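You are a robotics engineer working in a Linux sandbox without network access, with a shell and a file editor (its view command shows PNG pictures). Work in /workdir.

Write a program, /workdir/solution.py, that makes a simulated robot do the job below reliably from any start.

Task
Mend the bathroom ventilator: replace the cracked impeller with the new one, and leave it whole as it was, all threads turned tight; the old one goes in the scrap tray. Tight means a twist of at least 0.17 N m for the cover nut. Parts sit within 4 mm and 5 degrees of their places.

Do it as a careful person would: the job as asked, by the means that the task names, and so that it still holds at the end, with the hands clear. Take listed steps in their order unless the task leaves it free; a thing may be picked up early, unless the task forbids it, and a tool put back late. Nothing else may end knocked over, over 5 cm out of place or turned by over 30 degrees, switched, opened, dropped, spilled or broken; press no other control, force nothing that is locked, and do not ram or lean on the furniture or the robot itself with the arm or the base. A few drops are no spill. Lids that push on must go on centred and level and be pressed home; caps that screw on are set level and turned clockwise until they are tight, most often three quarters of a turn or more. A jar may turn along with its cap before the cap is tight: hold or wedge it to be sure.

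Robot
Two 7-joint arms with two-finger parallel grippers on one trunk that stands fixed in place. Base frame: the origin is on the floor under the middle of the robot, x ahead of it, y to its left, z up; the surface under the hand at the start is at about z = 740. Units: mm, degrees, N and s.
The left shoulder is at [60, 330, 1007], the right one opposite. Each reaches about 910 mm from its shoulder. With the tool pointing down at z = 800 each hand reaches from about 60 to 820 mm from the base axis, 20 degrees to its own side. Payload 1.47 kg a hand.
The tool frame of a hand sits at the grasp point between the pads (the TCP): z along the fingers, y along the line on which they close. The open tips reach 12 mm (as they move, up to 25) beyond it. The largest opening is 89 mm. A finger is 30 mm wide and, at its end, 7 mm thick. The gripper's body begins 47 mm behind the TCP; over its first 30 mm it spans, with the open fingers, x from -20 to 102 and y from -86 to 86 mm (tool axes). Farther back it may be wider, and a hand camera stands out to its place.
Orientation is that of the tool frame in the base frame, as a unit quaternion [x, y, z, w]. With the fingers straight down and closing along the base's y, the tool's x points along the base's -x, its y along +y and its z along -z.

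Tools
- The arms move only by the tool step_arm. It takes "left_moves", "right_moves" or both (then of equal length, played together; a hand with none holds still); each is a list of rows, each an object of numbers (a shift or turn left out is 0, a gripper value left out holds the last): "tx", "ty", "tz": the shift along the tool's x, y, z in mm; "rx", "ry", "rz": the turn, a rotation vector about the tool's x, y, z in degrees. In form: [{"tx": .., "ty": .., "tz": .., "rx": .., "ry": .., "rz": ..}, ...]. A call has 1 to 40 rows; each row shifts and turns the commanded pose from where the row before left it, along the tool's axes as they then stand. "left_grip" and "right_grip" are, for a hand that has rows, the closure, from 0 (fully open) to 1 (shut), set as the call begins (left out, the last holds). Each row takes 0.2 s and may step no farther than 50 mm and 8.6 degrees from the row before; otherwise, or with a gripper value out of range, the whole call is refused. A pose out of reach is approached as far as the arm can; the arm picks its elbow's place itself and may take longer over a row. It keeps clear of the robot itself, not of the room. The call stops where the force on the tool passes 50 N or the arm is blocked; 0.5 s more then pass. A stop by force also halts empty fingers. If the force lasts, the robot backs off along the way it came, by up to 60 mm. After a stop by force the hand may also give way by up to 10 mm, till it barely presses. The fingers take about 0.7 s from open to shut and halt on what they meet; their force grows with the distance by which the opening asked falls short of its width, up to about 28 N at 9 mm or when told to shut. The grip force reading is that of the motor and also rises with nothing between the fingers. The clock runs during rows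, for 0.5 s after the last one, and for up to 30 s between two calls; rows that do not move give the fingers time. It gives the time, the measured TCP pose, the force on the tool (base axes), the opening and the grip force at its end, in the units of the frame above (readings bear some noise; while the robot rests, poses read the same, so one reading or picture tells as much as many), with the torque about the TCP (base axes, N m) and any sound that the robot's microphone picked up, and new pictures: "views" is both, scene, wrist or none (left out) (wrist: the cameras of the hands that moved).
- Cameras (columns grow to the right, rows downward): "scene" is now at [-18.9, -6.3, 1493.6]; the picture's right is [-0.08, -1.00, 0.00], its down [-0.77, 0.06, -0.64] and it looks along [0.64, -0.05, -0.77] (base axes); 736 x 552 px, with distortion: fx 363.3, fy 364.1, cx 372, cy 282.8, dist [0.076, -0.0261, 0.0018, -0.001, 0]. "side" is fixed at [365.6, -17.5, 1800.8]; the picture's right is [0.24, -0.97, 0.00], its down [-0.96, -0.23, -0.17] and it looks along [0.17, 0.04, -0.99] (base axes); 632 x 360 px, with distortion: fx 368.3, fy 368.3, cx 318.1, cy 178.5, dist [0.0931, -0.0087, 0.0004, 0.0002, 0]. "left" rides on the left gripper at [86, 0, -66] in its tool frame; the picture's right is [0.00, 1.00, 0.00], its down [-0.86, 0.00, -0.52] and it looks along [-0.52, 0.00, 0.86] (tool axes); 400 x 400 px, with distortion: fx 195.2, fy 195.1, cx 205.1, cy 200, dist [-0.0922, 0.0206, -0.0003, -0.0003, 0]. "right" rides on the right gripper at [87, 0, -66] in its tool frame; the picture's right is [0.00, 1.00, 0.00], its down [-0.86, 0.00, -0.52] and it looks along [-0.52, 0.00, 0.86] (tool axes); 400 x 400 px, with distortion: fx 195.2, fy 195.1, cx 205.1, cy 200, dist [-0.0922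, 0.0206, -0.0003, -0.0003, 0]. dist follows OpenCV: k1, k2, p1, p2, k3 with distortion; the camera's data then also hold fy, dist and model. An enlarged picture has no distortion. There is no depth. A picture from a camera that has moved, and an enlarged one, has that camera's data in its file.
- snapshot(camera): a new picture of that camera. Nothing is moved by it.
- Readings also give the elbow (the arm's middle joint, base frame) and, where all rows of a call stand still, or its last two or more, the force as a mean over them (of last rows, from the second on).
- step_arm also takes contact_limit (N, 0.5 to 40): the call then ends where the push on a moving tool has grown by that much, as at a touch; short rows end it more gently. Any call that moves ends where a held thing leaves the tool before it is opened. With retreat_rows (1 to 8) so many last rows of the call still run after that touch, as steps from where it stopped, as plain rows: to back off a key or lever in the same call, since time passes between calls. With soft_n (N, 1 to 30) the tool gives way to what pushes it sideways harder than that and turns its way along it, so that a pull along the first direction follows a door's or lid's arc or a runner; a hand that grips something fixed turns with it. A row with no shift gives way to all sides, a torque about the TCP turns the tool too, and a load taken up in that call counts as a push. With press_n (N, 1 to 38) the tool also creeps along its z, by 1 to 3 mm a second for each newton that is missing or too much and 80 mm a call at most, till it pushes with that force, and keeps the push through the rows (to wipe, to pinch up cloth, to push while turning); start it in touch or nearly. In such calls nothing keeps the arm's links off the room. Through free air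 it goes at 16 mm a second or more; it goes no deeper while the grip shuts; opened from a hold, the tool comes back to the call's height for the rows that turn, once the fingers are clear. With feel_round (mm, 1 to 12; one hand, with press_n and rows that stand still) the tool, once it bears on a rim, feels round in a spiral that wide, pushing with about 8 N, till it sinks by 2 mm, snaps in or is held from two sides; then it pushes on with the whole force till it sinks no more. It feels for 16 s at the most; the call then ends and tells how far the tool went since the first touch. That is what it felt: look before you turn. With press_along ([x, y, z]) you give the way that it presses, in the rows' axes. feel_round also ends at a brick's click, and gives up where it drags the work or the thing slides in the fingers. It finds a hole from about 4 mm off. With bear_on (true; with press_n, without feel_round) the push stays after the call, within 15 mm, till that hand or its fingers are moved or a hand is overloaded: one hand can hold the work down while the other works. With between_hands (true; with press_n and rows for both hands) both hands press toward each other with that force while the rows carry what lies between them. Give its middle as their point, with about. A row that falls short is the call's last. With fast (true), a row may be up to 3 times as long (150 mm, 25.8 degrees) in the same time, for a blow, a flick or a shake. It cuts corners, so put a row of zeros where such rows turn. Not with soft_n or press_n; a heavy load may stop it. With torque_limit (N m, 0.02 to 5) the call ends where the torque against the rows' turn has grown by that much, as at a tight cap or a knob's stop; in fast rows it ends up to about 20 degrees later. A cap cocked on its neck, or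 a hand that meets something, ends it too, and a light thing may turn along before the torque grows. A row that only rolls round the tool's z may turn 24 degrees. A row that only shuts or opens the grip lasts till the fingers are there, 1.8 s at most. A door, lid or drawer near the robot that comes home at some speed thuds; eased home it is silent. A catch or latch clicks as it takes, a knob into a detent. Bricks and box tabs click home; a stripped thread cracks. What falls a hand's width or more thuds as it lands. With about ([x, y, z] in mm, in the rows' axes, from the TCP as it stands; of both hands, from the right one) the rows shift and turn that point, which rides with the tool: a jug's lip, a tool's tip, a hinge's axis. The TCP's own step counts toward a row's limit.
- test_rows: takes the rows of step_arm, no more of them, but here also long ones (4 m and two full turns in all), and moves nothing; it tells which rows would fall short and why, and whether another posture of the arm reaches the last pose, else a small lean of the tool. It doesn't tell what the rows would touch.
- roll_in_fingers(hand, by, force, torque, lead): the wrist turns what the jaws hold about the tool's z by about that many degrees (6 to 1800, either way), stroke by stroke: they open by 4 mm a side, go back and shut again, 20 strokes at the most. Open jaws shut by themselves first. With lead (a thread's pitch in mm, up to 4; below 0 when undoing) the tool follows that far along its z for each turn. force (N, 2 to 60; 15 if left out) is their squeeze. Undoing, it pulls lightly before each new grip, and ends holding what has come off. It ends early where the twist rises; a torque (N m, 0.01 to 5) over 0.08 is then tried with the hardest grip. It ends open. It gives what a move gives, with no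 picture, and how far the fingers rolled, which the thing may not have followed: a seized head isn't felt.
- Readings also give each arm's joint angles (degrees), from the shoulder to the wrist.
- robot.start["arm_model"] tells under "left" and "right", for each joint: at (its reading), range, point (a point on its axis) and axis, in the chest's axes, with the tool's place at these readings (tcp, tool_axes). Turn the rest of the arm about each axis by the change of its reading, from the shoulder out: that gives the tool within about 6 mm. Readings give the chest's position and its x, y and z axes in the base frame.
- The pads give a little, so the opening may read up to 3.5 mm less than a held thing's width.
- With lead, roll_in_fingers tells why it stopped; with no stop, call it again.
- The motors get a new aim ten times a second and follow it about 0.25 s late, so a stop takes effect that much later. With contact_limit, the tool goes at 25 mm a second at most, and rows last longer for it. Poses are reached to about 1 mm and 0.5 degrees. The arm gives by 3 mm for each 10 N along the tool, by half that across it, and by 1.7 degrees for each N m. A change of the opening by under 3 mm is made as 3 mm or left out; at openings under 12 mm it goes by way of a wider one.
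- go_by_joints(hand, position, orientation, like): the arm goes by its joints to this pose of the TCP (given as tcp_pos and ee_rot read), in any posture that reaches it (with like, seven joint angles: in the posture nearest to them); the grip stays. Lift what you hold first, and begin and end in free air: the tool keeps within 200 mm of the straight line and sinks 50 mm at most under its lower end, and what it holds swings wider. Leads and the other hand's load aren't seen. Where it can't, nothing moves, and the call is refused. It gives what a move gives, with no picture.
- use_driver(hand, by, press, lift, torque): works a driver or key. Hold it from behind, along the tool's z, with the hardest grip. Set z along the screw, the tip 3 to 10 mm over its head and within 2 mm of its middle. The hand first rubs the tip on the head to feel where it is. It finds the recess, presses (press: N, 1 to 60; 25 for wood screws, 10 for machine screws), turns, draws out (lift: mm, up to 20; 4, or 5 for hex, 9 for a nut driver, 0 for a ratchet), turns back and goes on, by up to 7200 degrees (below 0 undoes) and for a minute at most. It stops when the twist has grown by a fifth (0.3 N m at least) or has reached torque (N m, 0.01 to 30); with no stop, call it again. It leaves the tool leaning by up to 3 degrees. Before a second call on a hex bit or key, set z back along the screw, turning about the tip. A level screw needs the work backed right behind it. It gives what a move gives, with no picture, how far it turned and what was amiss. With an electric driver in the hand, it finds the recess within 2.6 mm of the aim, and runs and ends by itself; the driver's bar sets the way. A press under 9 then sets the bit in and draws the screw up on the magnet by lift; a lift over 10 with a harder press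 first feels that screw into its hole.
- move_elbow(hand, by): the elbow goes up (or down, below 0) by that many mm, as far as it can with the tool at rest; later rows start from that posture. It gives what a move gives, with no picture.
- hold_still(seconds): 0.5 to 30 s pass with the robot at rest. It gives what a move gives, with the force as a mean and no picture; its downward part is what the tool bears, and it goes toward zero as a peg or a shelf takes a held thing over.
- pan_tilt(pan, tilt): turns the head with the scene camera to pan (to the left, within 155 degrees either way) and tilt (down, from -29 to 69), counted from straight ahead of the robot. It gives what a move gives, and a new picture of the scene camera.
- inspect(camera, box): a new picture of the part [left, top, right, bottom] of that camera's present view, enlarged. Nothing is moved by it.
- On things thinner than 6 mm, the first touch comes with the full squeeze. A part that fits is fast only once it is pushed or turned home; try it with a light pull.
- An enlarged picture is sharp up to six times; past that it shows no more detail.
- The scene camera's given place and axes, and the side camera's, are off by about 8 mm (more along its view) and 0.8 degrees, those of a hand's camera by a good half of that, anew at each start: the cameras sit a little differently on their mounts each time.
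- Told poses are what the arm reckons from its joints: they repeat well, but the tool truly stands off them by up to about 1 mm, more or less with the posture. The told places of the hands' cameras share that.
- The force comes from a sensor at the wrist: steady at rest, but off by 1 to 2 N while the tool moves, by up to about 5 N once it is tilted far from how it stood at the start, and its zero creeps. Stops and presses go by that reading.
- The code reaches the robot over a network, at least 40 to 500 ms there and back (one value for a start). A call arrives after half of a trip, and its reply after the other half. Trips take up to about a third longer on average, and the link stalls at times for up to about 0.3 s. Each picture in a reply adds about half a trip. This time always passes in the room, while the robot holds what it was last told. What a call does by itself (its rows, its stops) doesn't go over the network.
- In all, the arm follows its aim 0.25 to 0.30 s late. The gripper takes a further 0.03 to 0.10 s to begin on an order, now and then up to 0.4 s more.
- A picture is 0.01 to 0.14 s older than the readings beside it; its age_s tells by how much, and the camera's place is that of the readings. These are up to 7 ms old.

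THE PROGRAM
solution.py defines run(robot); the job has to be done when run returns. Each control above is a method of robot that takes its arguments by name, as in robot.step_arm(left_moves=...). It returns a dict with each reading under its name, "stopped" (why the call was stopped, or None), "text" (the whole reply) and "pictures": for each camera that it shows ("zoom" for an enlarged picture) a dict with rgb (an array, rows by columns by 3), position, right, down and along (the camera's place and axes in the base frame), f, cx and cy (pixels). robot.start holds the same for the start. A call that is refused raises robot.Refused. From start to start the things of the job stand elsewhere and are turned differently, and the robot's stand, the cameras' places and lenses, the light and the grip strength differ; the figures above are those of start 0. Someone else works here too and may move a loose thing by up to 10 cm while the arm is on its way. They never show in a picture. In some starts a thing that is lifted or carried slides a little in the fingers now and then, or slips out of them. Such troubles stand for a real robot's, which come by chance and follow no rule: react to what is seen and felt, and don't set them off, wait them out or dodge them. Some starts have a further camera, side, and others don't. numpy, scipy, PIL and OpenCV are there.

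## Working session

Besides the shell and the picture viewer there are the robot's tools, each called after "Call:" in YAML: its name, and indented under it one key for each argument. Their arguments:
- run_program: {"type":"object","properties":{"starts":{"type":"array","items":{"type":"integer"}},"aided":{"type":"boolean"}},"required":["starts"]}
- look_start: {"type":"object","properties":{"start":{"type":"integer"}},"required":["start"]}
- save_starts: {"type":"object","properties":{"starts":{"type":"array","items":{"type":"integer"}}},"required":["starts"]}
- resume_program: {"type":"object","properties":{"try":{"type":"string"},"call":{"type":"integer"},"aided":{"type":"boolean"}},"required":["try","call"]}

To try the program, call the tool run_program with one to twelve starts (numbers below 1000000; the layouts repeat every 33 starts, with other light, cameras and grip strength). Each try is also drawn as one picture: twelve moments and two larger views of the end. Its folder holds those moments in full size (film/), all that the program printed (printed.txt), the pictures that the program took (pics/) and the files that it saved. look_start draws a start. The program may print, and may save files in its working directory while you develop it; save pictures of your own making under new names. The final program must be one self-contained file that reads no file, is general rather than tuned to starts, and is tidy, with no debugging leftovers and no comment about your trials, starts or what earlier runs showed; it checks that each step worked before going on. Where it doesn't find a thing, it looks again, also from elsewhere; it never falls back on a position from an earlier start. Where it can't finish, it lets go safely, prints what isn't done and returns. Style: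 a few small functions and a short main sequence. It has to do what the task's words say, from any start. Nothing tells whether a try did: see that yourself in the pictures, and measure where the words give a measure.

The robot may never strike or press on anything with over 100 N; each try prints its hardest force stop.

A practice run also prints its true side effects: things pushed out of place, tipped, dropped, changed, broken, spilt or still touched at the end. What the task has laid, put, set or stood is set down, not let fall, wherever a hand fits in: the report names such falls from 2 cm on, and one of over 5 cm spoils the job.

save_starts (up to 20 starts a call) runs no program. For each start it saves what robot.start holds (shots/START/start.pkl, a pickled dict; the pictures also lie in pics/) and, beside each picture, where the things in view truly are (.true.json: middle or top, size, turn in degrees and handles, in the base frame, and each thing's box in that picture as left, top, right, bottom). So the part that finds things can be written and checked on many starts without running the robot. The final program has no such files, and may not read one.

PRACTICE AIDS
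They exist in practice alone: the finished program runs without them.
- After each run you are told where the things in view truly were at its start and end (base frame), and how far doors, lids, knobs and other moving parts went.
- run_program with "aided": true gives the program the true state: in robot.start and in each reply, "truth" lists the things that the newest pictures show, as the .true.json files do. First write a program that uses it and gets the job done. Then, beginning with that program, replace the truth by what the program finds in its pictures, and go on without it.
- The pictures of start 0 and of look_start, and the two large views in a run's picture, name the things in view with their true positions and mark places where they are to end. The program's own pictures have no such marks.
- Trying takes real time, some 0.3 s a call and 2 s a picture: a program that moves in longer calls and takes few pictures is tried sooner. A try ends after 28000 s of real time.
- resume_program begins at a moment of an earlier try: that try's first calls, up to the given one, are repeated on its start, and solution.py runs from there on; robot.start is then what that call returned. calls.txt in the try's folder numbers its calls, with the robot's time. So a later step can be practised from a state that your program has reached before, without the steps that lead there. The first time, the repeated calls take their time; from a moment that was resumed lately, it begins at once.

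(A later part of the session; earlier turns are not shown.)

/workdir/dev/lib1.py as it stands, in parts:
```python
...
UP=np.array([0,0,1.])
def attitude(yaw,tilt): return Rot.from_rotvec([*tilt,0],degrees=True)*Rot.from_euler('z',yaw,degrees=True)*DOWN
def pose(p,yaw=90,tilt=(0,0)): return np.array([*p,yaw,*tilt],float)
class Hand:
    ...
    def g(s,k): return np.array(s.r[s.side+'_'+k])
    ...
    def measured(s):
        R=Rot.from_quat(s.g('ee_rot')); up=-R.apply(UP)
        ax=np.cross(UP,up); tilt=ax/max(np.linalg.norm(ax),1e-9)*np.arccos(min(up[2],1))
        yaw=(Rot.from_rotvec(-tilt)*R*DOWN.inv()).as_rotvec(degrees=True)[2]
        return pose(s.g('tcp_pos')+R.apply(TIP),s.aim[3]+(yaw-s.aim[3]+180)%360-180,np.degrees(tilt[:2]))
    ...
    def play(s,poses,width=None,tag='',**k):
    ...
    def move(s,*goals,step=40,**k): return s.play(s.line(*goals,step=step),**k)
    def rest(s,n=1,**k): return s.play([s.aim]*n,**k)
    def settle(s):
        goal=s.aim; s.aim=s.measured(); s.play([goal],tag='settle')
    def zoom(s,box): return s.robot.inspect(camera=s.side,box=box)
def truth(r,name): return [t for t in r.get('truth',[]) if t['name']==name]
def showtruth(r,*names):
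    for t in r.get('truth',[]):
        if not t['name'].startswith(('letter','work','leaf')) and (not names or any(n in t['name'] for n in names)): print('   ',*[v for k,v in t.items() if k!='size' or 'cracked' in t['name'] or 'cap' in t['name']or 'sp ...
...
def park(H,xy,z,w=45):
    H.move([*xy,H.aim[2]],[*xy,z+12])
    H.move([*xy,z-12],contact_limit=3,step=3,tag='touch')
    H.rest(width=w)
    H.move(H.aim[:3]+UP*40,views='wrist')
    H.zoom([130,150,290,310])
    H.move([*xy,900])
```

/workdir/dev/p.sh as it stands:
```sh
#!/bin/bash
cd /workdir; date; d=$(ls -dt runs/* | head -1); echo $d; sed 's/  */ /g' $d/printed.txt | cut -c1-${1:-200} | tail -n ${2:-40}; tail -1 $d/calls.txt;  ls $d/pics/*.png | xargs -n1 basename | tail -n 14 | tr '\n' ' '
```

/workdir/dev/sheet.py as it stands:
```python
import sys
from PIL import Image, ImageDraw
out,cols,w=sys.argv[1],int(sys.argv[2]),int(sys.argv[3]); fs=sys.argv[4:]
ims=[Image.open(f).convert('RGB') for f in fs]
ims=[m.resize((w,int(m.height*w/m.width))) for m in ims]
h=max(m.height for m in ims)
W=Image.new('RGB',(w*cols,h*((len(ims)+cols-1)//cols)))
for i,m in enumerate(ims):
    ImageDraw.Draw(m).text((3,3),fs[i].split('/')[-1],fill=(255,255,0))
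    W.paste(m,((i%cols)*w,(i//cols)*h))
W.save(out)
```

View /workdir/pics/s.png

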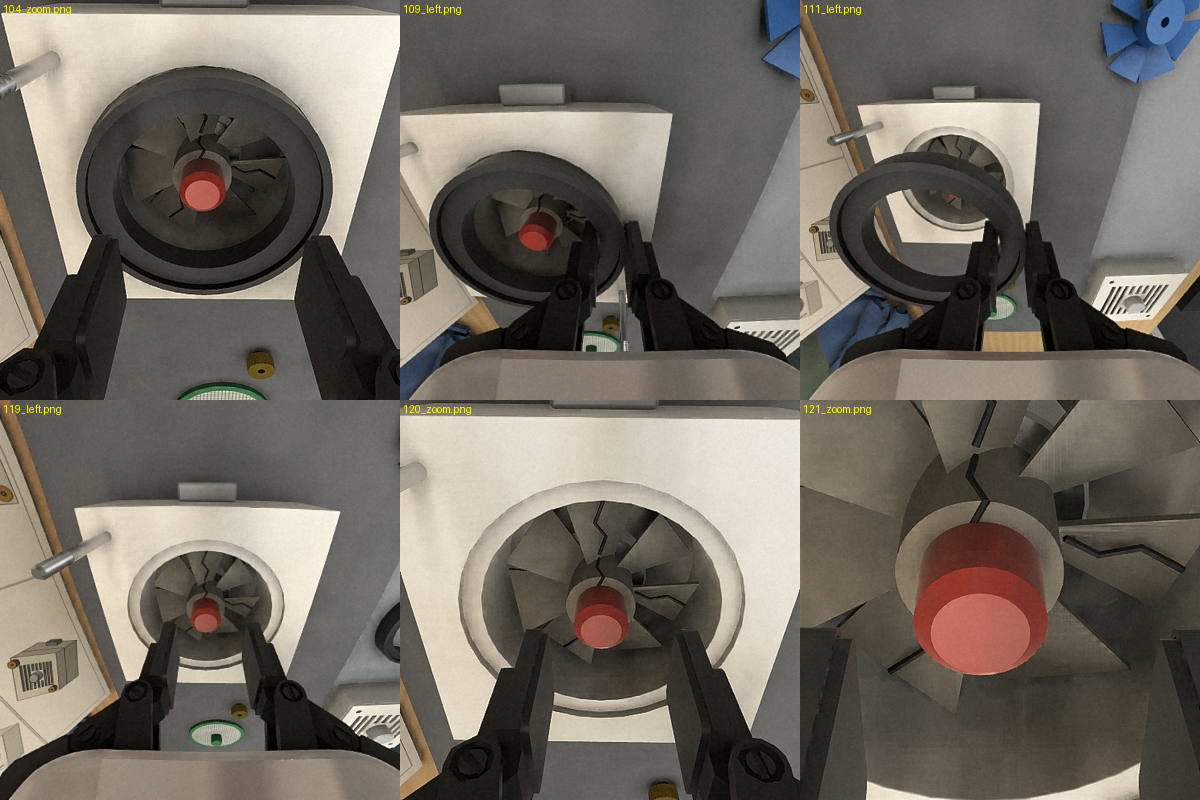

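```bash
cd /workdir
cat > dev/e6.py <<'E'
def run(robot):
    H=Hand(robot,'left')
    r=robot.snapshot(camera='left')
    c=np.array(truth(r,'spinner cap')[0]['centre']);c[2]=0
    H.move(pose(c+UP*825),width=38);H.settle()
    H.move(c+UP*800,contact_limit=4)
    H.rest(width=0,views='wrist',tag='grip')
    for i in range(7): H.play([H.aim+[0,0,1.5,0,0,0]]*3,tag='pull')
    showtruth(robot.snapshot(camera='left'),'cap','cracked','housing')
    print(' '*1900)
E
cat dev/lib1.py dev/e6.py > solution.py
```

```text
(no output)
```

Call:
resume_program:
  try: "runs/007_start0"
  call: 96
  aided: true

```text
start 0: the program ran to its end; ended at 234 s after 13 calls; force stops 0; side effects: xf spinner is still touched; picture: runs/008_start0/film.png
truly, at the start (base frame, mm): new impeller middle [461.0, -47.0, 762.0], turned 14.0 degrees; inlet ring middle [645.0, 90.0, 814.0], turned -90.0 degrees; dust filter middle [645.0, 90.0, 829.0], turned -90.0 degrees; louvred cover middle [645.0, 90.0, 836.0], turned -90.0 degrees; cover nut middle [586.0, 149.0, 855.0], turned -90.0 degrees; cover nut middle [704.0, 31.0, 855.0], turned -90.0 degrees; scrap top [555.0, -250.0, 753.0], turned -90.0 degrees; letter box lock of flat 5 middle [412.0, -510.0, 1115.0], turned to 0.0 degrees (shut 0.0, open 90.0); letter box door of flat 6 middle [242.0, -496.0, 1132.0], turned to 0.0 degrees (shut 0.0, open 88.0); letter flap of flat 6 middle [242.0, -496.0, 1165.0], turned to -0.0 degrees (shut 0.0, open 80.0); letter flap of flat 8 middle [242.0, -496.0, 1040.0], turned to -0.0 degrees (shut 0.0, open 80.0); letter box door of flat 8 middle [242.0, -496.0, 1007.0], turned to 0.0 degrees (shut 0.0, open 88.0); letter box door of flat 5 middle [512.0, -496.0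, 1132.0], turned to 0.0 degrees (shut 0.0, open 88.0); letter box lock of flat 7 middle [412.0, -510.0, 990.0], turned to 0.0 degrees (shut 0.0, open 90.0); letter flap of flat 5 middle [512.0, -496.0, 1165.0], turned to -0.0 degrees (shut 0.0, open 80.0); letter flap of flat 7 middle [512.0, -496.0, 1040.0], turned to -0.0 degrees (shut 0.0, open 80.0)
truly, at the end (base frame, mm): new impeller middle [461.0, -47.0, 762.0], turned 14.0 degrees; inlet ring middle [369.0, 149.0, 749.0], turned -91.0 degrees; dust filter middle [622.0, 402.0, 759.0], turned -91.0 degrees; louvred cover middle [356.0, 344.0, 767.0], turned -90.0 degrees; spinner cap middle [643.0, 91.0, 813.0], turned -90.0 degrees; cover nut middle [524.0, 310.0, 757.0], turned -19.0 degrees; cover nut middle [589.0, 309.0, 757.0], turned -13.0 degrees; cracked impeller middle [643.0, 92.0, 792.0], turned -90.0 degrees; scrap top [555.0, -250.0, 753.0], turned -90.0 degrees; ventilator housing middle [643.0, 85.0, 814.0], turned -90.0 degrees; work board middle [615.0, 90.0, 744.0], turned -90.0 degrees; leaflet middle [891.0, 79.0, 873.0], turned -90.0 degrees; letter box lock of flat 5 middle [412.0, -510.0, 1115.0], turned to 0.0 degrees (shut 0.0, open 90.0); scrap tray middle [555.0, -250.0, 762.0], turned -90.0 degrees; letter box door of flat 6 middle [242.0, -496.0, 1132.0], turned to 0.0 degrees (shut 0.0, open 88.0); letter flap of flat 6 middle [242.0, -496.0, 1165.0], turned to -0.0 degrees (shut 0.0, open 80.0)
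truly, parts that move: letter box lock of flat 5 turns from 0 (shut) to 90 (open) degrees: 0 at the start, 0 to 0 on the way, 0 at the end; letter box door of flat 6 turns from 0 (shut) to 88 (open) degrees: 0 at the start, 0 to 0 on the way, 0 at the end; letter flap of flat 6 turns from 0 (shut) to 80 (open) degrees: -0 at the start, -0 to -0 on the way, -0 at the end; letter flap of flat 8 turns from 0 (shut) to 80 (open) degrees: -0 at the start, -0 to -0 on the way, -0 at the end; letter box door of flat 8 turns from 0 (shut) to 88 (open) degrees: 0 at the start, 0 to 0 on the way, 0 at the end; letter box door of flat 5 turns from 0 (shut) to 88 (open) degrees: 0 at the start, 0 to 0 on the way, 0 at the end; letter box lock of flat 7 turns from 0 (shut) to 90 (open) degrees: 0 at the start, 0 to 0 on the way, 0 at the end; letter flap of flat 5 turns from 0 (shut) to 80 (open) degrees: -0 at the start, -0 to -0 on the way, -0 at the end
03.1 90.2 |e 0.3 0.8 -2.9 |F -0.1 -0.3 -8.8 |T 0.06 -0.02 0.00 |w 21.9  
pull 231.2 @ 643.0 91.1 804.6 90.2 |e -0.0 0.1 -2.9 |F 0.0 -0.1 -9.0 |T 0.02 -0.01 0.00 |w 21.9  
pull 232.5 @ 642.8 91.3 805.8 90.2 |e -0.2 0.3 -3.2 |F -0.3 -0.2 -9.1 |T 0.04 -0.04 0.00 |w 21.9  
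pull 234.0 @ 642.9 91.3 807.7 90.2 |e -0.1 0.3 -2.8 |F -0.2 -0.1 -8.9 |T 0.02 -0.03 0.00 |w 21.9  
    spinner cap [643.0, 91.0, 813.0] [22.0, 22.0, 17.0] -90.0 0 [805.0, 822.0]
    cracked impeller [643.0, 92.0, 792.0] [87.0, 89.0, 26.0] -90.0 0 [778.0, 805.0]
    ventilator housing [643.0, 85.0, 815.0] -90.0 0 [756.0, 873.0]
```

```bash
cd /workdir; dev/p.sh 200 14
```

```text
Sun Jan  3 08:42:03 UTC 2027
runs/008_start0
settle 221.8 @ 643.5 90.9 824.8 90.2 |e 0.5 -0.1 -0.2 |F -0.3 0.0 -0.2 |T 0.00 -0.04 0.01 |w 37.3 
grip 224.8 @ 642.5 91.4 800.2 90.2 |e -0.5 0.4 0.2 |F -1.5 0.0 0.5 |T 0.04 0.02 0.00 |w 21.9 
pull 226.1 @ 642.6 91.4 800.2 90.2 |e -0.4 0.4 -1.3 |F -2.7 0.2 -1.2 |T 0.02 0.01 0.00 |w 21.9 
pull 227.4 @ 643.0 91.5 800.2 90.2 |e -0.0 0.5 -2.8 |F -1.6 0.1 -7.3 |T 0.01 -0.04 -0.01 |w 21.9 
pull 228.6 @ 643.3 91.5 801.3 90.2 |e 0.3 0.5 -3.2 |F -0.1 -0.1 -8.7 |T 0.03 -0.02 0.00 |w 21.9 
pull 229.9 @ 643.3 91.8 803.1 90.2 |e 0.3 0.8 -2.9 |F -0.1 -0.3 -8.8 |T 0.06 -0.02 0.00 |w 21.9 
pull 231.2 @ 643.0 91.1 804.6 90.2 |e -0.0 0.1 -2.9 |F 0.0 -0.1 -9.0 |T 0.02 -0.01 0.00 |w 21.9 
pull 232.5 @ 642.8 91.3 805.8 90.2 |e -0.2 0.3 -3.2 |F -0.3 -0.2 -9.1 |T 0.04 -0.04 0.00 |w 21.9 
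pull 234.0 @ 642.9 91.3 807.7 90.2 |e -0.1 0.3 -2.8 |F -0.2 -0.1 -8.9 |T 0.02 -0.03 0.00 |w 21.9 
 spinner cap [643.0, 91.0, 813.0] [22.0, 22.0, 17.0] -90.0 0 [805.0, 822.0]
 cracked impeller [643.0, 92.0, 792.0] [87.0, 89.0, 26.0] -90.0 0 [778.0, 805.0]
 ventilator housing [643.0, 85.0, 815.0] -90.0 0 [756.0, 873.0]
 
109 234.1 s snapshot
123_zoom.png 124_left.png 129_left.png 138_left.png 
```

```bash
cd /workdir; cat > dev/e7.py <<'E'
def run(robot):
    H=Hand(robot,'left');G=Hand(robot,'right')
    r=robot.snapshot(camera='left')
    c=np.array(truth(r,'spinner cap')[0]['centre']);c[2]=0
    H.move(c+UP*900,pose(c+UP*900,225),pose(c+UP*825,225),width=38);H.settle()
    H.move(c+UP*800,contact_limit=4)
    H.rest(width=0,tag='grip')
    for d in (4,4,8,-8,-8,-8,-8,16): H.play([H.aim+[0,0,0,d,0,0]]*3,tag='turn')
    showtruth(robot.snapshot(camera='left'),'cap','cracked','housing')
    tilt=30*np.array([.707,-.707])
    G.move(pose(c+[-90,-90,900],-45,tilt),pose(c+[-50,-50,825],-45,tilt),width=0,tag='R')
    G.move(c+[-50,-50,800],contact_limit=4,tag='R')
    G.rest(5,press_n=25,bear_on=True,press_along=attitude(-45,tilt).inv().apply(-UP).tolist(),tag='Rpress',views='both')
    print(G.g('elbow'),G.g('joint angles'))
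    for i in range(9):
        H.play([H.aim+[0,0,1.5,0,0,0]]*3,tag='pull'); print('   R',H.r['right_contact_force'],H.r['right_tcp_pos'])
        if i>2 and H.g('contact_force')[2]>-2: break
    showtruth(robot.snapshot(camera='left'),'cap','cracked','housing')
    H.move(H.aim[:3]+UP*25,step=3,views='wrist',tag='up');H.zoom([165,170,255,260])
    showtruth(H.r,'cap','cracked','housing')
    robot.inspect(camera='scene',box=[230,130,430,300])
    print(' '*1900)
E
cat dev/lib1.py dev/e7.py > solution.py
```

```text
(no output)
```

Call:
resume_program:
  try: "runs/007_start0"
  call: 96
  aided: true

```text
start 0: the program ran to its end; ended at 254 s after 26 calls; force stops 0; side effects: xf case is still touched; xf spinner is still touched; picture: runs/009_start0/film.png
truly, at the start (base frame, mm): new impeller middle [461.0, -47.0, 762.0], turned 14.0 degrees; inlet ring middle [645.0, 90.0, 814.0], turned -90.0 degrees; dust filter middle [645.0, 90.0, 829.0], turned -90.0 degrees; louvred cover middle [645.0, 90.0, 836.0], turned -90.0 degrees; cover nut middle [586.0, 149.0, 855.0], turned -90.0 degrees; cover nut middle [704.0, 31.0, 855.0], turned -90.0 degrees; scrap top [555.0, -250.0, 753.0], turned -90.0 degrees; letter box lock of flat 5 middle [412.0, -510.0, 1115.0], turned to 0.0 degrees (shut 0.0, open 90.0); letter box door of flat 6 middle [242.0, -496.0, 1132.0], turned to 0.0 degrees (shut 0.0, open 88.0); letter flap of flat 6 middle [242.0, -496.0, 1165.0], turned to -0.0 degrees (shut 0.0, open 80.0); letter flap of flat 8 middle [242.0, -496.0, 1040.0], turned to -0.0 degrees (shut 0.0, open 80.0); letter box door of flat 8 middle [242.0, -496.0, 1007.0], turned to 0.0 degrees (shut 0.0, open 88.0); letter box door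 of flat 5 middle [512.0, -496.0, 1132.0], turned to 0.0 degrees (shut 0.0, open 88.0); letter box lock of flat 7 middle [412.0, -510.0, 990.0], turned to 0.0 degrees (shut 0.0, open 90.0); letter flap of flat 5 middle [512.0, -496.0, 1165.0], turned to -0.0 degrees (shut 0.0, open 80.0); letter flap of flat 7 middle [512.0, -496.0, 1040.0], turned to -0.0 degrees (shut 0.0, open 80.0)
truly, at the end (base frame, mm): new impeller middle [461.0, -47.0, 762.0], turned 14.0 degrees; inlet ring middle [369.0, 149.0, 749.0], turned -91.0 degrees; dust filter middle [622.0, 402.0, 759.0], turned -91.0 degrees; louvred cover middle [356.0, 344.0, 767.0], turned -90.0 degrees; spinner cap middle [642.0, 90.0, 839.0], turned -95.0 degrees; cracked impeller middle [643.0, 92.0, 784.0], turned -90.0 degrees; scrap top [555.0, -250.0, 753.0], turned -90.0 degrees; ventilator housing middle [643.0, 85.0, 807.0], turned -90.0 degrees; work board middle [615.0, 90.0, 744.0], turned -90.0 degrees; leaflet middle [891.0, 79.0, 873.0], turned -90.0 degrees; scrap tray middle [555.0, -250.0, 762.0], turned -90.0 degrees
truly, parts that move: letter box lock of flat 5 turns from 0 (shut) to 90 (open) degrees: 0 at the start, 0 to 0 on the way, 0 at the end; letter box door of flat 6 turns from 0 (shut) to 88 (open) degrees: 0 at the start, 0 to 0 on the way, 0 at the end; letter flap of flat 6 turns from 0 (shut) to 80 (open) degrees: -0 at the start, -0 to -0 on the way, -0 at the end; letter flap of flat 8 turns from 0 (shut) to 80 (open) degrees: -0 at the start, -0 to -0 on the way, -0 at the end; letter box door of flat 8 turns from 0 (shut) to 88 (open) degrees: 0 at the start, 0 to 0 on the way, 0 at the end; letter box door of flat 5 turns from 0 (shut) to 88 (open) degrees: 0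 at the start, 0 to 0 on the way, 0 at the end; letter box lock of flat 7 turns from 0 (shut) to 90 (open) degrees: 0 at the start, 0 to 0 on the way, 0 at the end; letter flap of flat 5 turns from 0 (shut) to 80 (open) degrees: -0 at the start, -0 to -0 on the way, -0 at the end
R [-10.9, -7.7, 25.2] [585.3, 33.1, 831.6]
    spinner cap [642.0, 91.0, 814.0] [22.0, 22.0, 17.0] -95.0 0 [806.0, 823.0]
    cracked impeller [643.0, 92.0, 784.0] [87.0, 89.0, 26.0] -90.0 0 [771.0, 797.0]
    ventilator housing [643.0, 85.0, 807.0] -90.0 0 [749.0, 865.0]
up 253.8 @ 641.8 91.0 832.7 224.8 |e -1.2 -0.0 0.2 |F 0.0 -0.1 -0.3 |T 0.01 0.00 0.00 |w 21.9  
    spinner cap [642.0, 91.0, 839.0] [22.0, 22.0, 17.0] -95.0 0 [830.0, 847.0]
    cracked impeller [643.0, 92.0, 784.0] [87.0, 89.0, 26.0] -90.0 0 [771.0, 797.0]
    ventilator housing [643.0, 85.0, 807.0] -90.0 0 [749.0, 865.0]
```

```bash
cd /workdir; dev/p.sh 300 44; d=$(ls -dt runs/* | head -1);  python3 dev/sheet.py pics/s.png 3 440 $(ls $d/pics/*.png | tail -n 3)
```

```text
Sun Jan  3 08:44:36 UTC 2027
runs/009_start0
settle 225.3 @ 643.2 90.8 825.0 225.1 |e 0.2 -0.2 0.0 |F -0.2 -0.1 0.0 |T 0.02 -0.03 0.00 |w 37.3 
grip 228.2 @ 642.4 91.3 799.7 225.2 |e -0.6 0.3 -0.3 |F -1.7 0.7 0.7 |T 0.08 0.00 0.01 |w 21.9 
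turn 229.4 @ 642.4 91.2 799.7 228.7 |e -0.6 0.2 -0.3 |F -3.5 1.4 0.8 |T -0.02 -0.08 -0.03 |w 21.9 
turn 230.7 @ 642.5 91.3 799.7 233.0 |e -0.5 0.3 -0.3 |F -3.2 1.5 0.9 |T -0.01 -0.05 -0.03 |w 21.9 
turn 232.0 @ 642.5 91.2 799.7 240.7 |e -0.5 0.2 -0.3 |F -0.4 0.2 0.0 |T -0.02 -0.05 -0.01 |w 21.9 
turn 233.3 @ 642.5 91.1 799.7 232.8 |e -0.5 0.1 -0.3 |F -0.6 0.4 -0.1 |T -0.03 -0.13 -0.01 |w 21.9 
turn 234.5 @ 642.5 91.2 799.7 225.0 |e -0.5 0.2 -0.3 |F -3.2 1.4 0.5 |T -0.07 -0.08 0.04 |w 21.9 
turn 235.8 @ 642.5 91.3 799.6 217.1 |e -0.5 0.3 -0.4 |F -1.3 0.6 0.0 |T -0.09 -0.10 0.02 |w 21.9 
turn 237.1 @ 642.5 91.2 799.6 208.9 |e -0.5 0.2 -0.4 |F -0.5 0.3 -0.2 |T -0.03 -0.08 0.03 |w 21.9 
turn 238.3 @ 642.8 91.4 799.6 224.9 |e -0.2 0.4 -0.4 |F -1.5 1.9 0.1 |T 0.07 -0.01 0.00 |w 21.9 
 spinner cap [643.0, 91.0, 806.0] [22.0, 22.0, 17.0] -95.0 0 [797.0, 814.0]
 cracked impeller [643.0, 92.0, 784.0] [87.0, 89.0, 26.0] -90.0 0 [771.0, 797.0]
 ventilator housing [643.0, 85.0, 807.0] -90.0 0 [749.0, 865.0]
R 241.3 @ 593.5 41.2 824.9 -44.9 |e 0.5 0.2 -0.1 |F 0.0 -0.5 -0.3 |T 0.07 -0.02 0.03 |w 0.0 
R 242.9 @ 592.8 41.1 811.4 -44.9 |e -0.2 0.1 11.4 |F -0.3 -0.8 -0.1 |T 0.10 -0.04 0.03 |w 0.0 in row 1 (right hand): the force on the tool changed 
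Rpress 244.6 @ 594.0 41.8 811.1 -44.8 |e 1.2 0.7 -0.4 |F -11.6 -7.9 25.7 |T 0.14 0.18 0.14 |w 0.0 
[ 212.9 -222. 1239.1] [ 34.6 28.8 2. 114.2 30.1 7.3 -128.1]
pull 245.9 @ 642.7 91.4 799.3 224.9 |e -0.3 0.4 -2.2 |F 4.1 -0.4 -2.9 |T 0.02 -0.11 0.02 |w 21.9 
 R [-11.7, -8.2, 25.6] [585.3, 33.1, 831.6]
pull 247.2 @ 642.7 91.4 799.3 224.9 |e -0.3 0.4 -3.7 |F 5.2 -0.9 -4.7 |T 0.04 -0.11 0.02 |w 21.9 
 R [-11.7, -8.1, 25.8] [585.3, 33.1, 831.6]
pull 248.5 @ 642.7 91.4 799.3 224.9 |e -0.3 0.4 -5.2 |F 6.8 -1.3 -7.9 |T 0.00 -0.18 0.02 |w 21.9 
 R [-11.7, -8.0, 25.9] [585.3, 33.1, 831.6]
pull 249.8 @ 642.8 91.5 799.3 224.9 |e -0.2 0.5 -6.7 |F 7.3 -1.5 -9.2 |T -0.01 -0.26 0.01 |w 21.9 
 R [-11.8, -8.0, 25.8] [585.3, 33.1, 831.6]
pull 251.1 @ 642.1 91.4 807.7 224.8 |e -0.9 0.4 0.2 |F -0.3 0.0 -0.2 |T 0.00 -0.05 0.00 |w 21.9 ['heard: pop']
 R [-10.9, -7.7, 25.2] [585.3, 33.1, 831.6]
 spinner cap [642.0, 91.0, 814.0] [22.0, 22.0, 17.0] -95.0 0 [806.0, 823.0]
 cracked impeller [643.0, 92.0, 784.0] [87.0, 89.0, 26.0] -90.0 0 [771.0, 797.0]
 ventilator housing [643.0, 85.0, 807.0] -90.0 0 [749.0, 865.0]
up 253.8 @ 641.8 91.0 832.7 224.8 |e -1.2 -0.0 0.2 |F 0.0 -0.1 -0.3 |T 0.01 0.00 0.00 |w 21.9 
 spinner cap [642.0, 91.0, 839.0] [22.0, 22.0, 17.0] -95.0 0 [830.0, 847.0]
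 cracked impeller [643.0, 92.0, 784.0] [87.0, 89.0, 26.0] -90.0 0 [771.0, 797.0]
 ventilator housing [643.0, 85.0, 807.0] -90.0 0 [749.0, 865.0]
 
122 254.1 s inspect
124_zoom.png 125_left.png 139_left.png 143_right.png 143_scene.png 149_left.png 150_left.png 151_zoom.png 152_zoom.png 
```

View /workdir/pics/s.png

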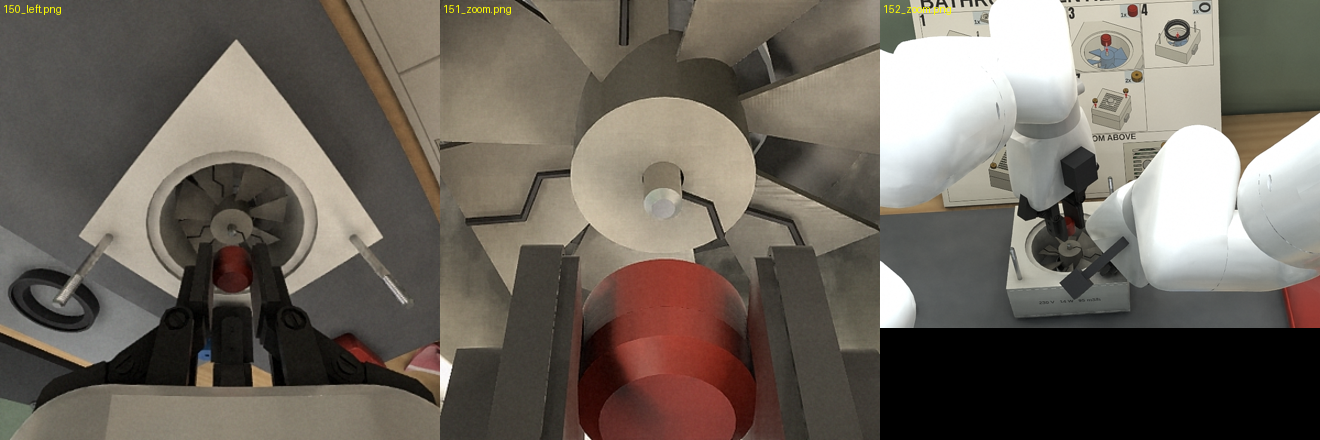

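```bash
cd /workdir
cat > dev/e8.py <<'E'
def at(robot,name):
    for cam in ('left','side','scene'):
        t=truth(robot.snapshot(camera=cam),name)
        if t: print('   ',name,t[0]['centre'],t[0]['tilt'],t[0]['yaw']); return np.array(t[0]['centre'])*[1,1,0]
def pick(H,p,w,yaw=None):
    H.move(pose([p[0],p[1],890],H.aim[3] if yaw is None else yaw),p+UP*22,width=w);H.settle()
    H.move(p,contact_limit=4)
    H.rest(width=0,tag='grip')
    H.move(p+UP*20,[p[0],p[1],890])
    H.zoom([140,190,280,330])
def run(robot):
    H=Hand(robot,'left');G=Hand(robot,'right')
    c=np.array([643,91.5,0])
    H.move(c+UP*890)
    park(H,[690,260],752)
    H.move(pose(c+UP*890,225),c+UP*815,width=42);H.settle()
    H.move(c+UP*775,contact_limit=3,step=2)
    H.move(H.aim[:3]+UP*2); gz=H.aim[2]-771
    H.rest(width=0,tag='grip')
    for i in range(3): H.play([H.aim+[0,0,2,0,0,0]]*3,tag='pull')
    H.move(c+UP*835,step=3,tag='up',views='wrist')
    H.move(c+UP*890)
    G.r=H.r;G.aim=G.measured();G.move(G.aim[:3]+[-20,-20,40],pose([400,-200,1000],-45))
    park(H,[370,-150],740+gz)
    H.move(pose(c+UP*890,225),c+UP*830,views='wrist');H.zoom([165,170,255,260]);H.move(c+UP*890)
    pick(H,at(robot,'new impeller')+UP*(749+gz),42)
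    H.move(c+UP*890,c+UP*(812+gz));H.settle();H.zoom([140,190,280,330])
    d=c-at(robot,'new impeller')
    H.move(H.aim[:3]+d); H.move(c+d+UP*(765+gz),contact_limit=3,step=2,tag='imp on')
    H.rest(width=42);H.move(c+UP*830);H.zoom([165,170,255,260]);at(robot,'new impeller');H.move(c+UP*890)
    H.move([690,260,890])
    pick(H,at(robot,'spinner cap')+UP*752,38)
    H.move(c+UP*890,c+UP*815);H.settle()
    d=c-at(robot,'spinner cap')
    H.move(H.aim[:3]+d); H.move(c+d+UP*795,contact_limit=3,step=2,tag='cap on')
    for i in range(7): H.play([H.aim+[-.8,.3,-2,0,0,0]]*3,tag='push')
    H.aim=H.aim+[5.6,-2.1,0,0,0,0]*np.array(0);H.rest(width=38,tag='open');H.aim=H.measured();H.move(c+UP*890);at(robot,'spinner cap')
    print(' '*1900)
E
cat dev/lib1.py dev/e8.py > solution.py
```

```text
(no output)
```

Call:
resume_program:
  try: "runs/009_start0"
  call: 122
  aided: true

```text
start 0: the program ran to its end; ended at 342 s after 68 calls; force stops 0; side effects: xf worn was dropped, not set down; picture: runs/010_start0/film.png
truly, at the start (base frame, mm): new impeller middle [461.0, -47.0, 762.0], turned 14.0 degrees; inlet ring middle [645.0, 90.0, 814.0], turned -90.0 degrees; dust filter middle [645.0, 90.0, 829.0], turned -90.0 degrees; louvred cover middle [645.0, 90.0, 836.0], turned -90.0 degrees; cover nut middle [586.0, 149.0, 855.0], turned -90.0 degrees; cover nut middle [704.0, 31.0, 855.0], turned -90.0 degrees; scrap top [555.0, -250.0, 753.0], turned -90.0 degrees; letter box lock of flat 5 middle [412.0, -510.0, 1115.0], turned to 0.0 degrees (shut 0.0, open 90.0); letter box door of flat 6 middle [242.0, -496.0, 1132.0], turned to 0.0 degrees (shut 0.0, open 88.0); letter flap of flat 6 middle [242.0, -496.0, 1165.0], turned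 to -0.0 degrees (shut 0.0, open 80.0); letter flap of flat 8 middle [242.0, -496.0, 1040.0], turned to -0.0 degrees (shut 0.0, open 80.0); letter box door of flat 8 middle [242.0, -496.0, 1007.0], turned to 0.0 degrees (shut 0.0, open 88.0); letter box door of flat 5 middle [512.0, -496.0, 1132.0], turned to 0.0 degrees (shut 0.0, open 88.0); letter box lock of flat 7 middle [412.0, -510.0, 990.0], turned to 0.0 degrees (shut 0.0, open 90.0); letter flap of flat 5 middle [512.0, -496.0, 1165.0], turned to -0.0 degrees (shut 0.0, open 80.0); letter flap of flat 7 middle [512.0, -496.0, 1040.0], turned to -0.0 degrees (shut 0.0, open 80.0)
truly, at the end (base frame, mm): new impeller middle [642.0, 91.0, 784.0], turned 16.0 degrees; inlet ring middle [369.0, 149.0, 749.0], turned -91.0 degrees; dust filter middle [622.0, 402.0, 759.0], turned -91.0 degrees; louvred cover middle [356.0, 344.0, 767.0], turned -90.0 degrees; spinner cap middle [643.0, 92.0, 807.0], turned -97.0 degrees; cover nut middle [524.0, 310.0, 757.0], turned -19.0 degrees; cover nut middle [589.0, 309.0, 757.0], turned -13.0 degrees; cracked impeller middle [418.0, -126.0, 758.0], turned -105.0 degrees; scrap top [556.0, -250.0, 753.0], turned -90.0 degrees; ventilator housing middle [643.0, 86.0, 807.0], turned -90.0 degrees; work board middle [616.0, 90.0, 744.0], turned -90.0 degrees; leaflet middle [891.0, 79.0, 873.0], turned -90.0 degrees; scrap tray middle [556.0, -250.0, 762.0], turned -90.0 degrees; letter box lock of flat 7 middle [412.0, -510.0, 990.0], turned to 0.0 degrees (shut 0.0, open 90.0); letter box door of flat 7 middle [512.0, -496.0, 1007.0], turned to 0.0 degrees (shut 0.0, open 88.0); letter flap of flat 7 middle [512.0, -496.0, 1040.0], turned to -0.0 degrees (shut 0.0,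 open 80.0)
truly, parts that move: letter box lock of flat 5 turns from 0 (shut) to 90 (open) degrees: 0 at the start, 0 to 0 on the way, 0 at the end; letter box door of flat 6 turns from 0 (shut) to 88 (open) degrees: 0 at the start, 0 to 0 on the way, 0 at the end; letter flap of flat 6 turns from 0 (shut) to 80 (open) degrees: -0 at the start, -0 to -0 on the way, -0 at the end; letter flap of flat 8 turns from 0 (shut) to 80 (open) degrees: -0 at the start, -0 to -0 on the way, -0 at the end; letter box door of flat 8 turns from 0 (shut) to 88 (open) degrees: 0 at the start, 0 to 0 on the way, 0 at the end; letter box door of flat 5 turns from 0 (shut) to 88 (open) degrees: 0 at the start, 0 to 0 on the way, 0 at the end; letter box lock of flat 7 turns from 0 (shut) to 90 (open) degrees: 0 at the start, 0 to 0 on the way, 0 at the end; letter flap of flat 5 turns from 0 (shut) to 80 (open) degrees: -0 at the start, -0 to -0 on the way, -0 at the end
7 |e 3.9 -1.4 9.5 |F 5.6 -1.8 10.1 |T -0.01 -0.13 0.00 |w 21.9  ['stops so far: 1']
push 337.6 @ 642.3 91.7 801.6 224.7 |e 4.7 -1.7 11.4 |F 3.9 -1.4 13.0 |T 0.02 -0.09 0.00 |w 21.9  ['stops so far: 1']
push 338.8 @ 642.3 91.7 801.5 224.7 |e 5.5 -2.0 13.3 |F 4.1 -1.5 15.2 |T 0.03 -0.12 0.00 |w 21.9  ['stops so far: 1']
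open 340.8 @ 642.2 91.8 802.0 224.7 |e 5.4 -1.9 13.8 |F -0.2 -0.2 0.2 |T 0.04 -0.03 0.00 |w 38.1  ['stops so far: 1']
 342.0 @ 637.9 92.6 875.7 224.7 |e -5.1 1.1 -14.3 |F -0.3 -0.4 -0.2 |T 0.06 -0.05 0.00 |w 38.1  ['stops so far: 1']
    spinner cap [643.0, 92.0, 807.0] 0 -97.0
```

```bash
cd /workdir; dev/p.sh 300 44 | grep -v settle; d=$(ls -dt runs/* | head -1);  python3 dev/sheet.py pics/s.png 4 360 $(ls $d/pics/*zoom.png | tail -n 8)
```

```text
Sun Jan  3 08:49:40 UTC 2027
runs/010_start0
up 280.3 @ 642.6 91.2 835.2 225.0 |e -0.4 -0.3 0.2 |F -0.1 -0.2 -0.6 |T 0.03 -0.01 0.00 |w 30.0 
 286.6 @ 421.0 -105.9 889.0 225.0 |e 51.0 44.1 122.1 |F -0.3 0.0 -0.5 |T 0.00 -0.05 0.00 |w 30.0 ['left hand out of reach, approached as far as the arm can: row 9 (row 9: the arm would meet the other arm; short by 32.0 mm and 0.0 degrees)']
touch 288.6 @ 422.0 -105.2 877.1 225.0 |e 52.0 44.8 134.2 |F -0.2 0.0 -0.5 |T 0.00 -0.04 0.01 |w 30.0 ['left hand out of reach, approached as far as the arm can: row 5 (row 5: the arm would meet the other arm; short by 3.0 mm and 0.0 degrees)']
 289.7 @ 422.0 -105.3 877.1 225.0 |e 52.0 44.7 134.2 |F -0.2 -0.2 -0.2 |T 0.03 -0.03 0.01 |w 44.8 ['heard: thud']
 295.4 @ 617.6 76.7 1020.1 224.7 |e -25.4 -14.8 190.1 |F -0.1 -0.2 -0.5 |T 0.03 -0.01 0.01 |w 44.8 in row 10 (left hand): the arm was blocked (hand on ['left hand out of reach, approached as far as the arm can: row 10 (row 10: the arm is stretched; short by 11.0 mm and 0.0 degrees)', 'the left wrist
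 297.1 @ 642.3 91.4 890.3 224.6 |e -0.7 -0.1 0.3 |F -0.6 -0.2 0.2 |T 0.03 -0.08 0.01 |w 44.8 ['stops so far: 1']
 new impeller [453.0, -46.0, 762.0] 8 14.0
 299.9 @ 452.8 -45.7 785.5 224.7 |e -0.2 0.3 -0.4 |F -0.2 -0.1 -0.4 |T 0.01 -0.03 0.00 |w 42.1 ['stops so far: 1']
 302.3 @ 453.0 -46.1 764.6 224.7 |e 0.0 -0.1 0.7 |F 0.1 -0.3 0.1 |T 0.03 0.00 0.01 |w 42.1 ['stops so far: 1']
grip 303.6 @ 453.1 -45.9 764.6 224.7 |e 0.1 0.1 0.7 |F 0.0 0.0 -0.4 |T 0.03 -0.03 0.00 |w 29.2 ['stops so far: 1']
 305.1 @ 453.0 -46.5 891.3 224.7 |e 0.0 -0.5 1.3 |F -0.1 -0.2 -0.2 |T 0.03 -0.02 0.00 |w 29.2 ['stops so far: 1']
 307.6 @ 642.6 91.8 827.0 224.8 |e -0.4 0.3 0.1 |F 0.0 0.0 -0.6 |T 0.00 0.01 0.00 |w 29.2 ['stops so far: 1']
 new impeller [644.0, 92.0, 825.0] 3 14.0
 309.7 @ 642.3 90.7 826.7 224.8 |e 0.3 -0.3 -0.2 |F 0.3 0.1 -0.4 |T 0.00 0.04 0.00 |w 29.2 ['stops so far: 1']
imp on 311.6 @ 642.2 90.8 818.6 224.8 |e 0.2 -0.2 38.7 |F -0.9 -0.1 0.0 |T 0.02 -0.05 0.01 |w 29.2 in row 7 (left hand): the force on the tool changed ['stops so far: 1']
 312.7 @ 642.3 90.8 818.7 224.8 |e 0.1 0.0 0.1 |F -0.5 0.0 -0.1 |T -0.01 -0.07 0.01 |w 42.1 ['stops so far: 1']
 313.6 @ 643.3 91.4 830.1 224.8 |e 0.3 -0.1 0.1 |F -0.4 -0.1 -0.2 |T 0.02 -0.06 0.00 |w 42.1 ['stops so far: 1']
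 new impeller [642.0, 91.0, 784.0] 0 16.0
 315.0 @ 643.1 91.9 889.8 224.8 |e 0.1 0.4 -0.2 |F -0.3 -0.2 -0.5 |T 0.03 -0.05 0.00 |w 42.1 ['stops so far: 1']
 316.7 @ 690.9 259.4 889.4 224.7 |e 0.9 -0.6 -0.6 |F -0.3 -0.2 -0.2 |T 0.02 -0.05 0.01 |w 42.1 ['stops so far: 1']
 spinner cap [691.0, 260.0, 757.0] 0 -95.0
 318.4 @ 690.9 259.7 773.4 224.7 |e -0.1 -0.3 -0.6 |F -0.2 -0.2 -0.1 |T 0.04 -0.03 0.01 |w 38.1 ['stops so far: 1']
 320.9 @ 691.1 259.7 752.3 224.8 |e 0.1 -0.3 0.3 |F 0.0 0.2 -0.1 |T -0.03 -0.01 0.01 |w 38.1 ['stops so far: 1']
grip 321.9 @ 691.3 259.6 752.6 224.7 |e 0.3 -0.4 0.6 |F -0.2 -0.1 0.1 |T 0.01 -0.01 0.00 |w 21.9 ['stops so far: 1']
 323.4 @ 690.7 259.8 890.3 224.7 |e -0.3 -0.2 0.3 |F -0.5 -0.1 -0.2 |T 0.02 -0.07 -0.01 |w 21.9 ['stops so far: 1']
 325.8 @ 643.9 91.0 816.3 224.8 |e 0.9 -0.5 1.3 |F -0.5 -0.4 -0.1 |T 0.06 -0.07 0.00 |w 21.9 ['stops so far: 1']
 spinner cap [644.0, 92.0, 819.0] 0 -95.0
 327.7 @ 642.1 91.9 814.4 224.7 |e 0.1 0.9 -0.6 |F 0.0 -0.1 -0.3 |T 0.02 -0.01 0.00 |w 21.9 ['stops so far: 1']
cap on 330.0 @ 642.4 91.6 802.2 224.7 |e 0.4 0.6 7.2 |F 0.8 0.0 1.2 |T 0.03 -0.02 0.00 |w 21.9 in row 8 (left hand): the force on the tool changed ['stops so far: 1']
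push 331.2 @ 642.4 91.6 802.2 224.8 |e 0.8 -0.3 2.0 |F 1.7 -0.3 3.1 |T 0.02 -0.08 0.00 |w 21.9 ['stops so far: 1']
push 332.5 @ 642.4 91.5 802.1 224.8 |e 1.6 -0.7 3.9 |F 3.8 -0.8 3.8 |T 0.03 -0.04 0.00 |w 21.9 ['stops so far: 1']
push 333.8 @ 642.3 91.6 802.1 224.8 |e 2.3 -0.9 5.9 |F 4.4 -0.8 5.8 |T -0.01 -0.13 0.00 |w 21.9 ['stops so far: 1']
push 335.0 @ 642.3 91.6 802.0 224.8 |e 3.1 -1.2 7.8 |F 5.2 -1.1 7.7 |T 0.03 -0.11 0.00 |w 21.9 ['stops so far: 1']
push 336.3 @ 642.3 91.7 801.7 224.7 |e 3.9 -1.4 9.5 |F 5.6 -1.8 10.1 |T -0.01 -0.13 0.00 |w 21.9 ['stops so far: 1']
push 337.6 @ 642.3 91.7 801.6 224.7 |e 4.7 -1.7 11.4 |F 3.9 -1.4 13.0 |T 0.02 -0.09 0.00 |w 21.9 ['stops so far: 1']
push 338.8 @ 642.3 91.7 801.5 224.7 |e 5.5 -2.0 13.3 |F 4.1 -1.5 15.2 |T 0.03 -0.12 0.00 |w 21.9 ['stops so far: 1']
open 340.8 @ 642.2 91.8 802.0 224.7 |e 5.4 -1.9 13.8 |F -0.2 -0.2 0.2 |T 0.04 -0.03 0.00 |w 38.1 ['stops so far: 1']
 342.0 @ 637.9 92.6 875.7 224.7 |e -5.1 1.1 -14.3 |F -0.3 -0.4 -0.2 |T 0.06 -0.05 0.00 |w 38.1 ['stops so far: 1']
 spinner cap [643.0, 92.0, 807.0] 0 -97.0
 
190 342.2 s snapshot
178_left.png 179_zoom.png 181_left.png 182_zoom.png 184_left.png 191_zoom.png 194_zoom.png 195_left.png 200_zoom.png 201_left.png 204_left.png 211_zoom.png 214_left.png 227_left.png 
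```

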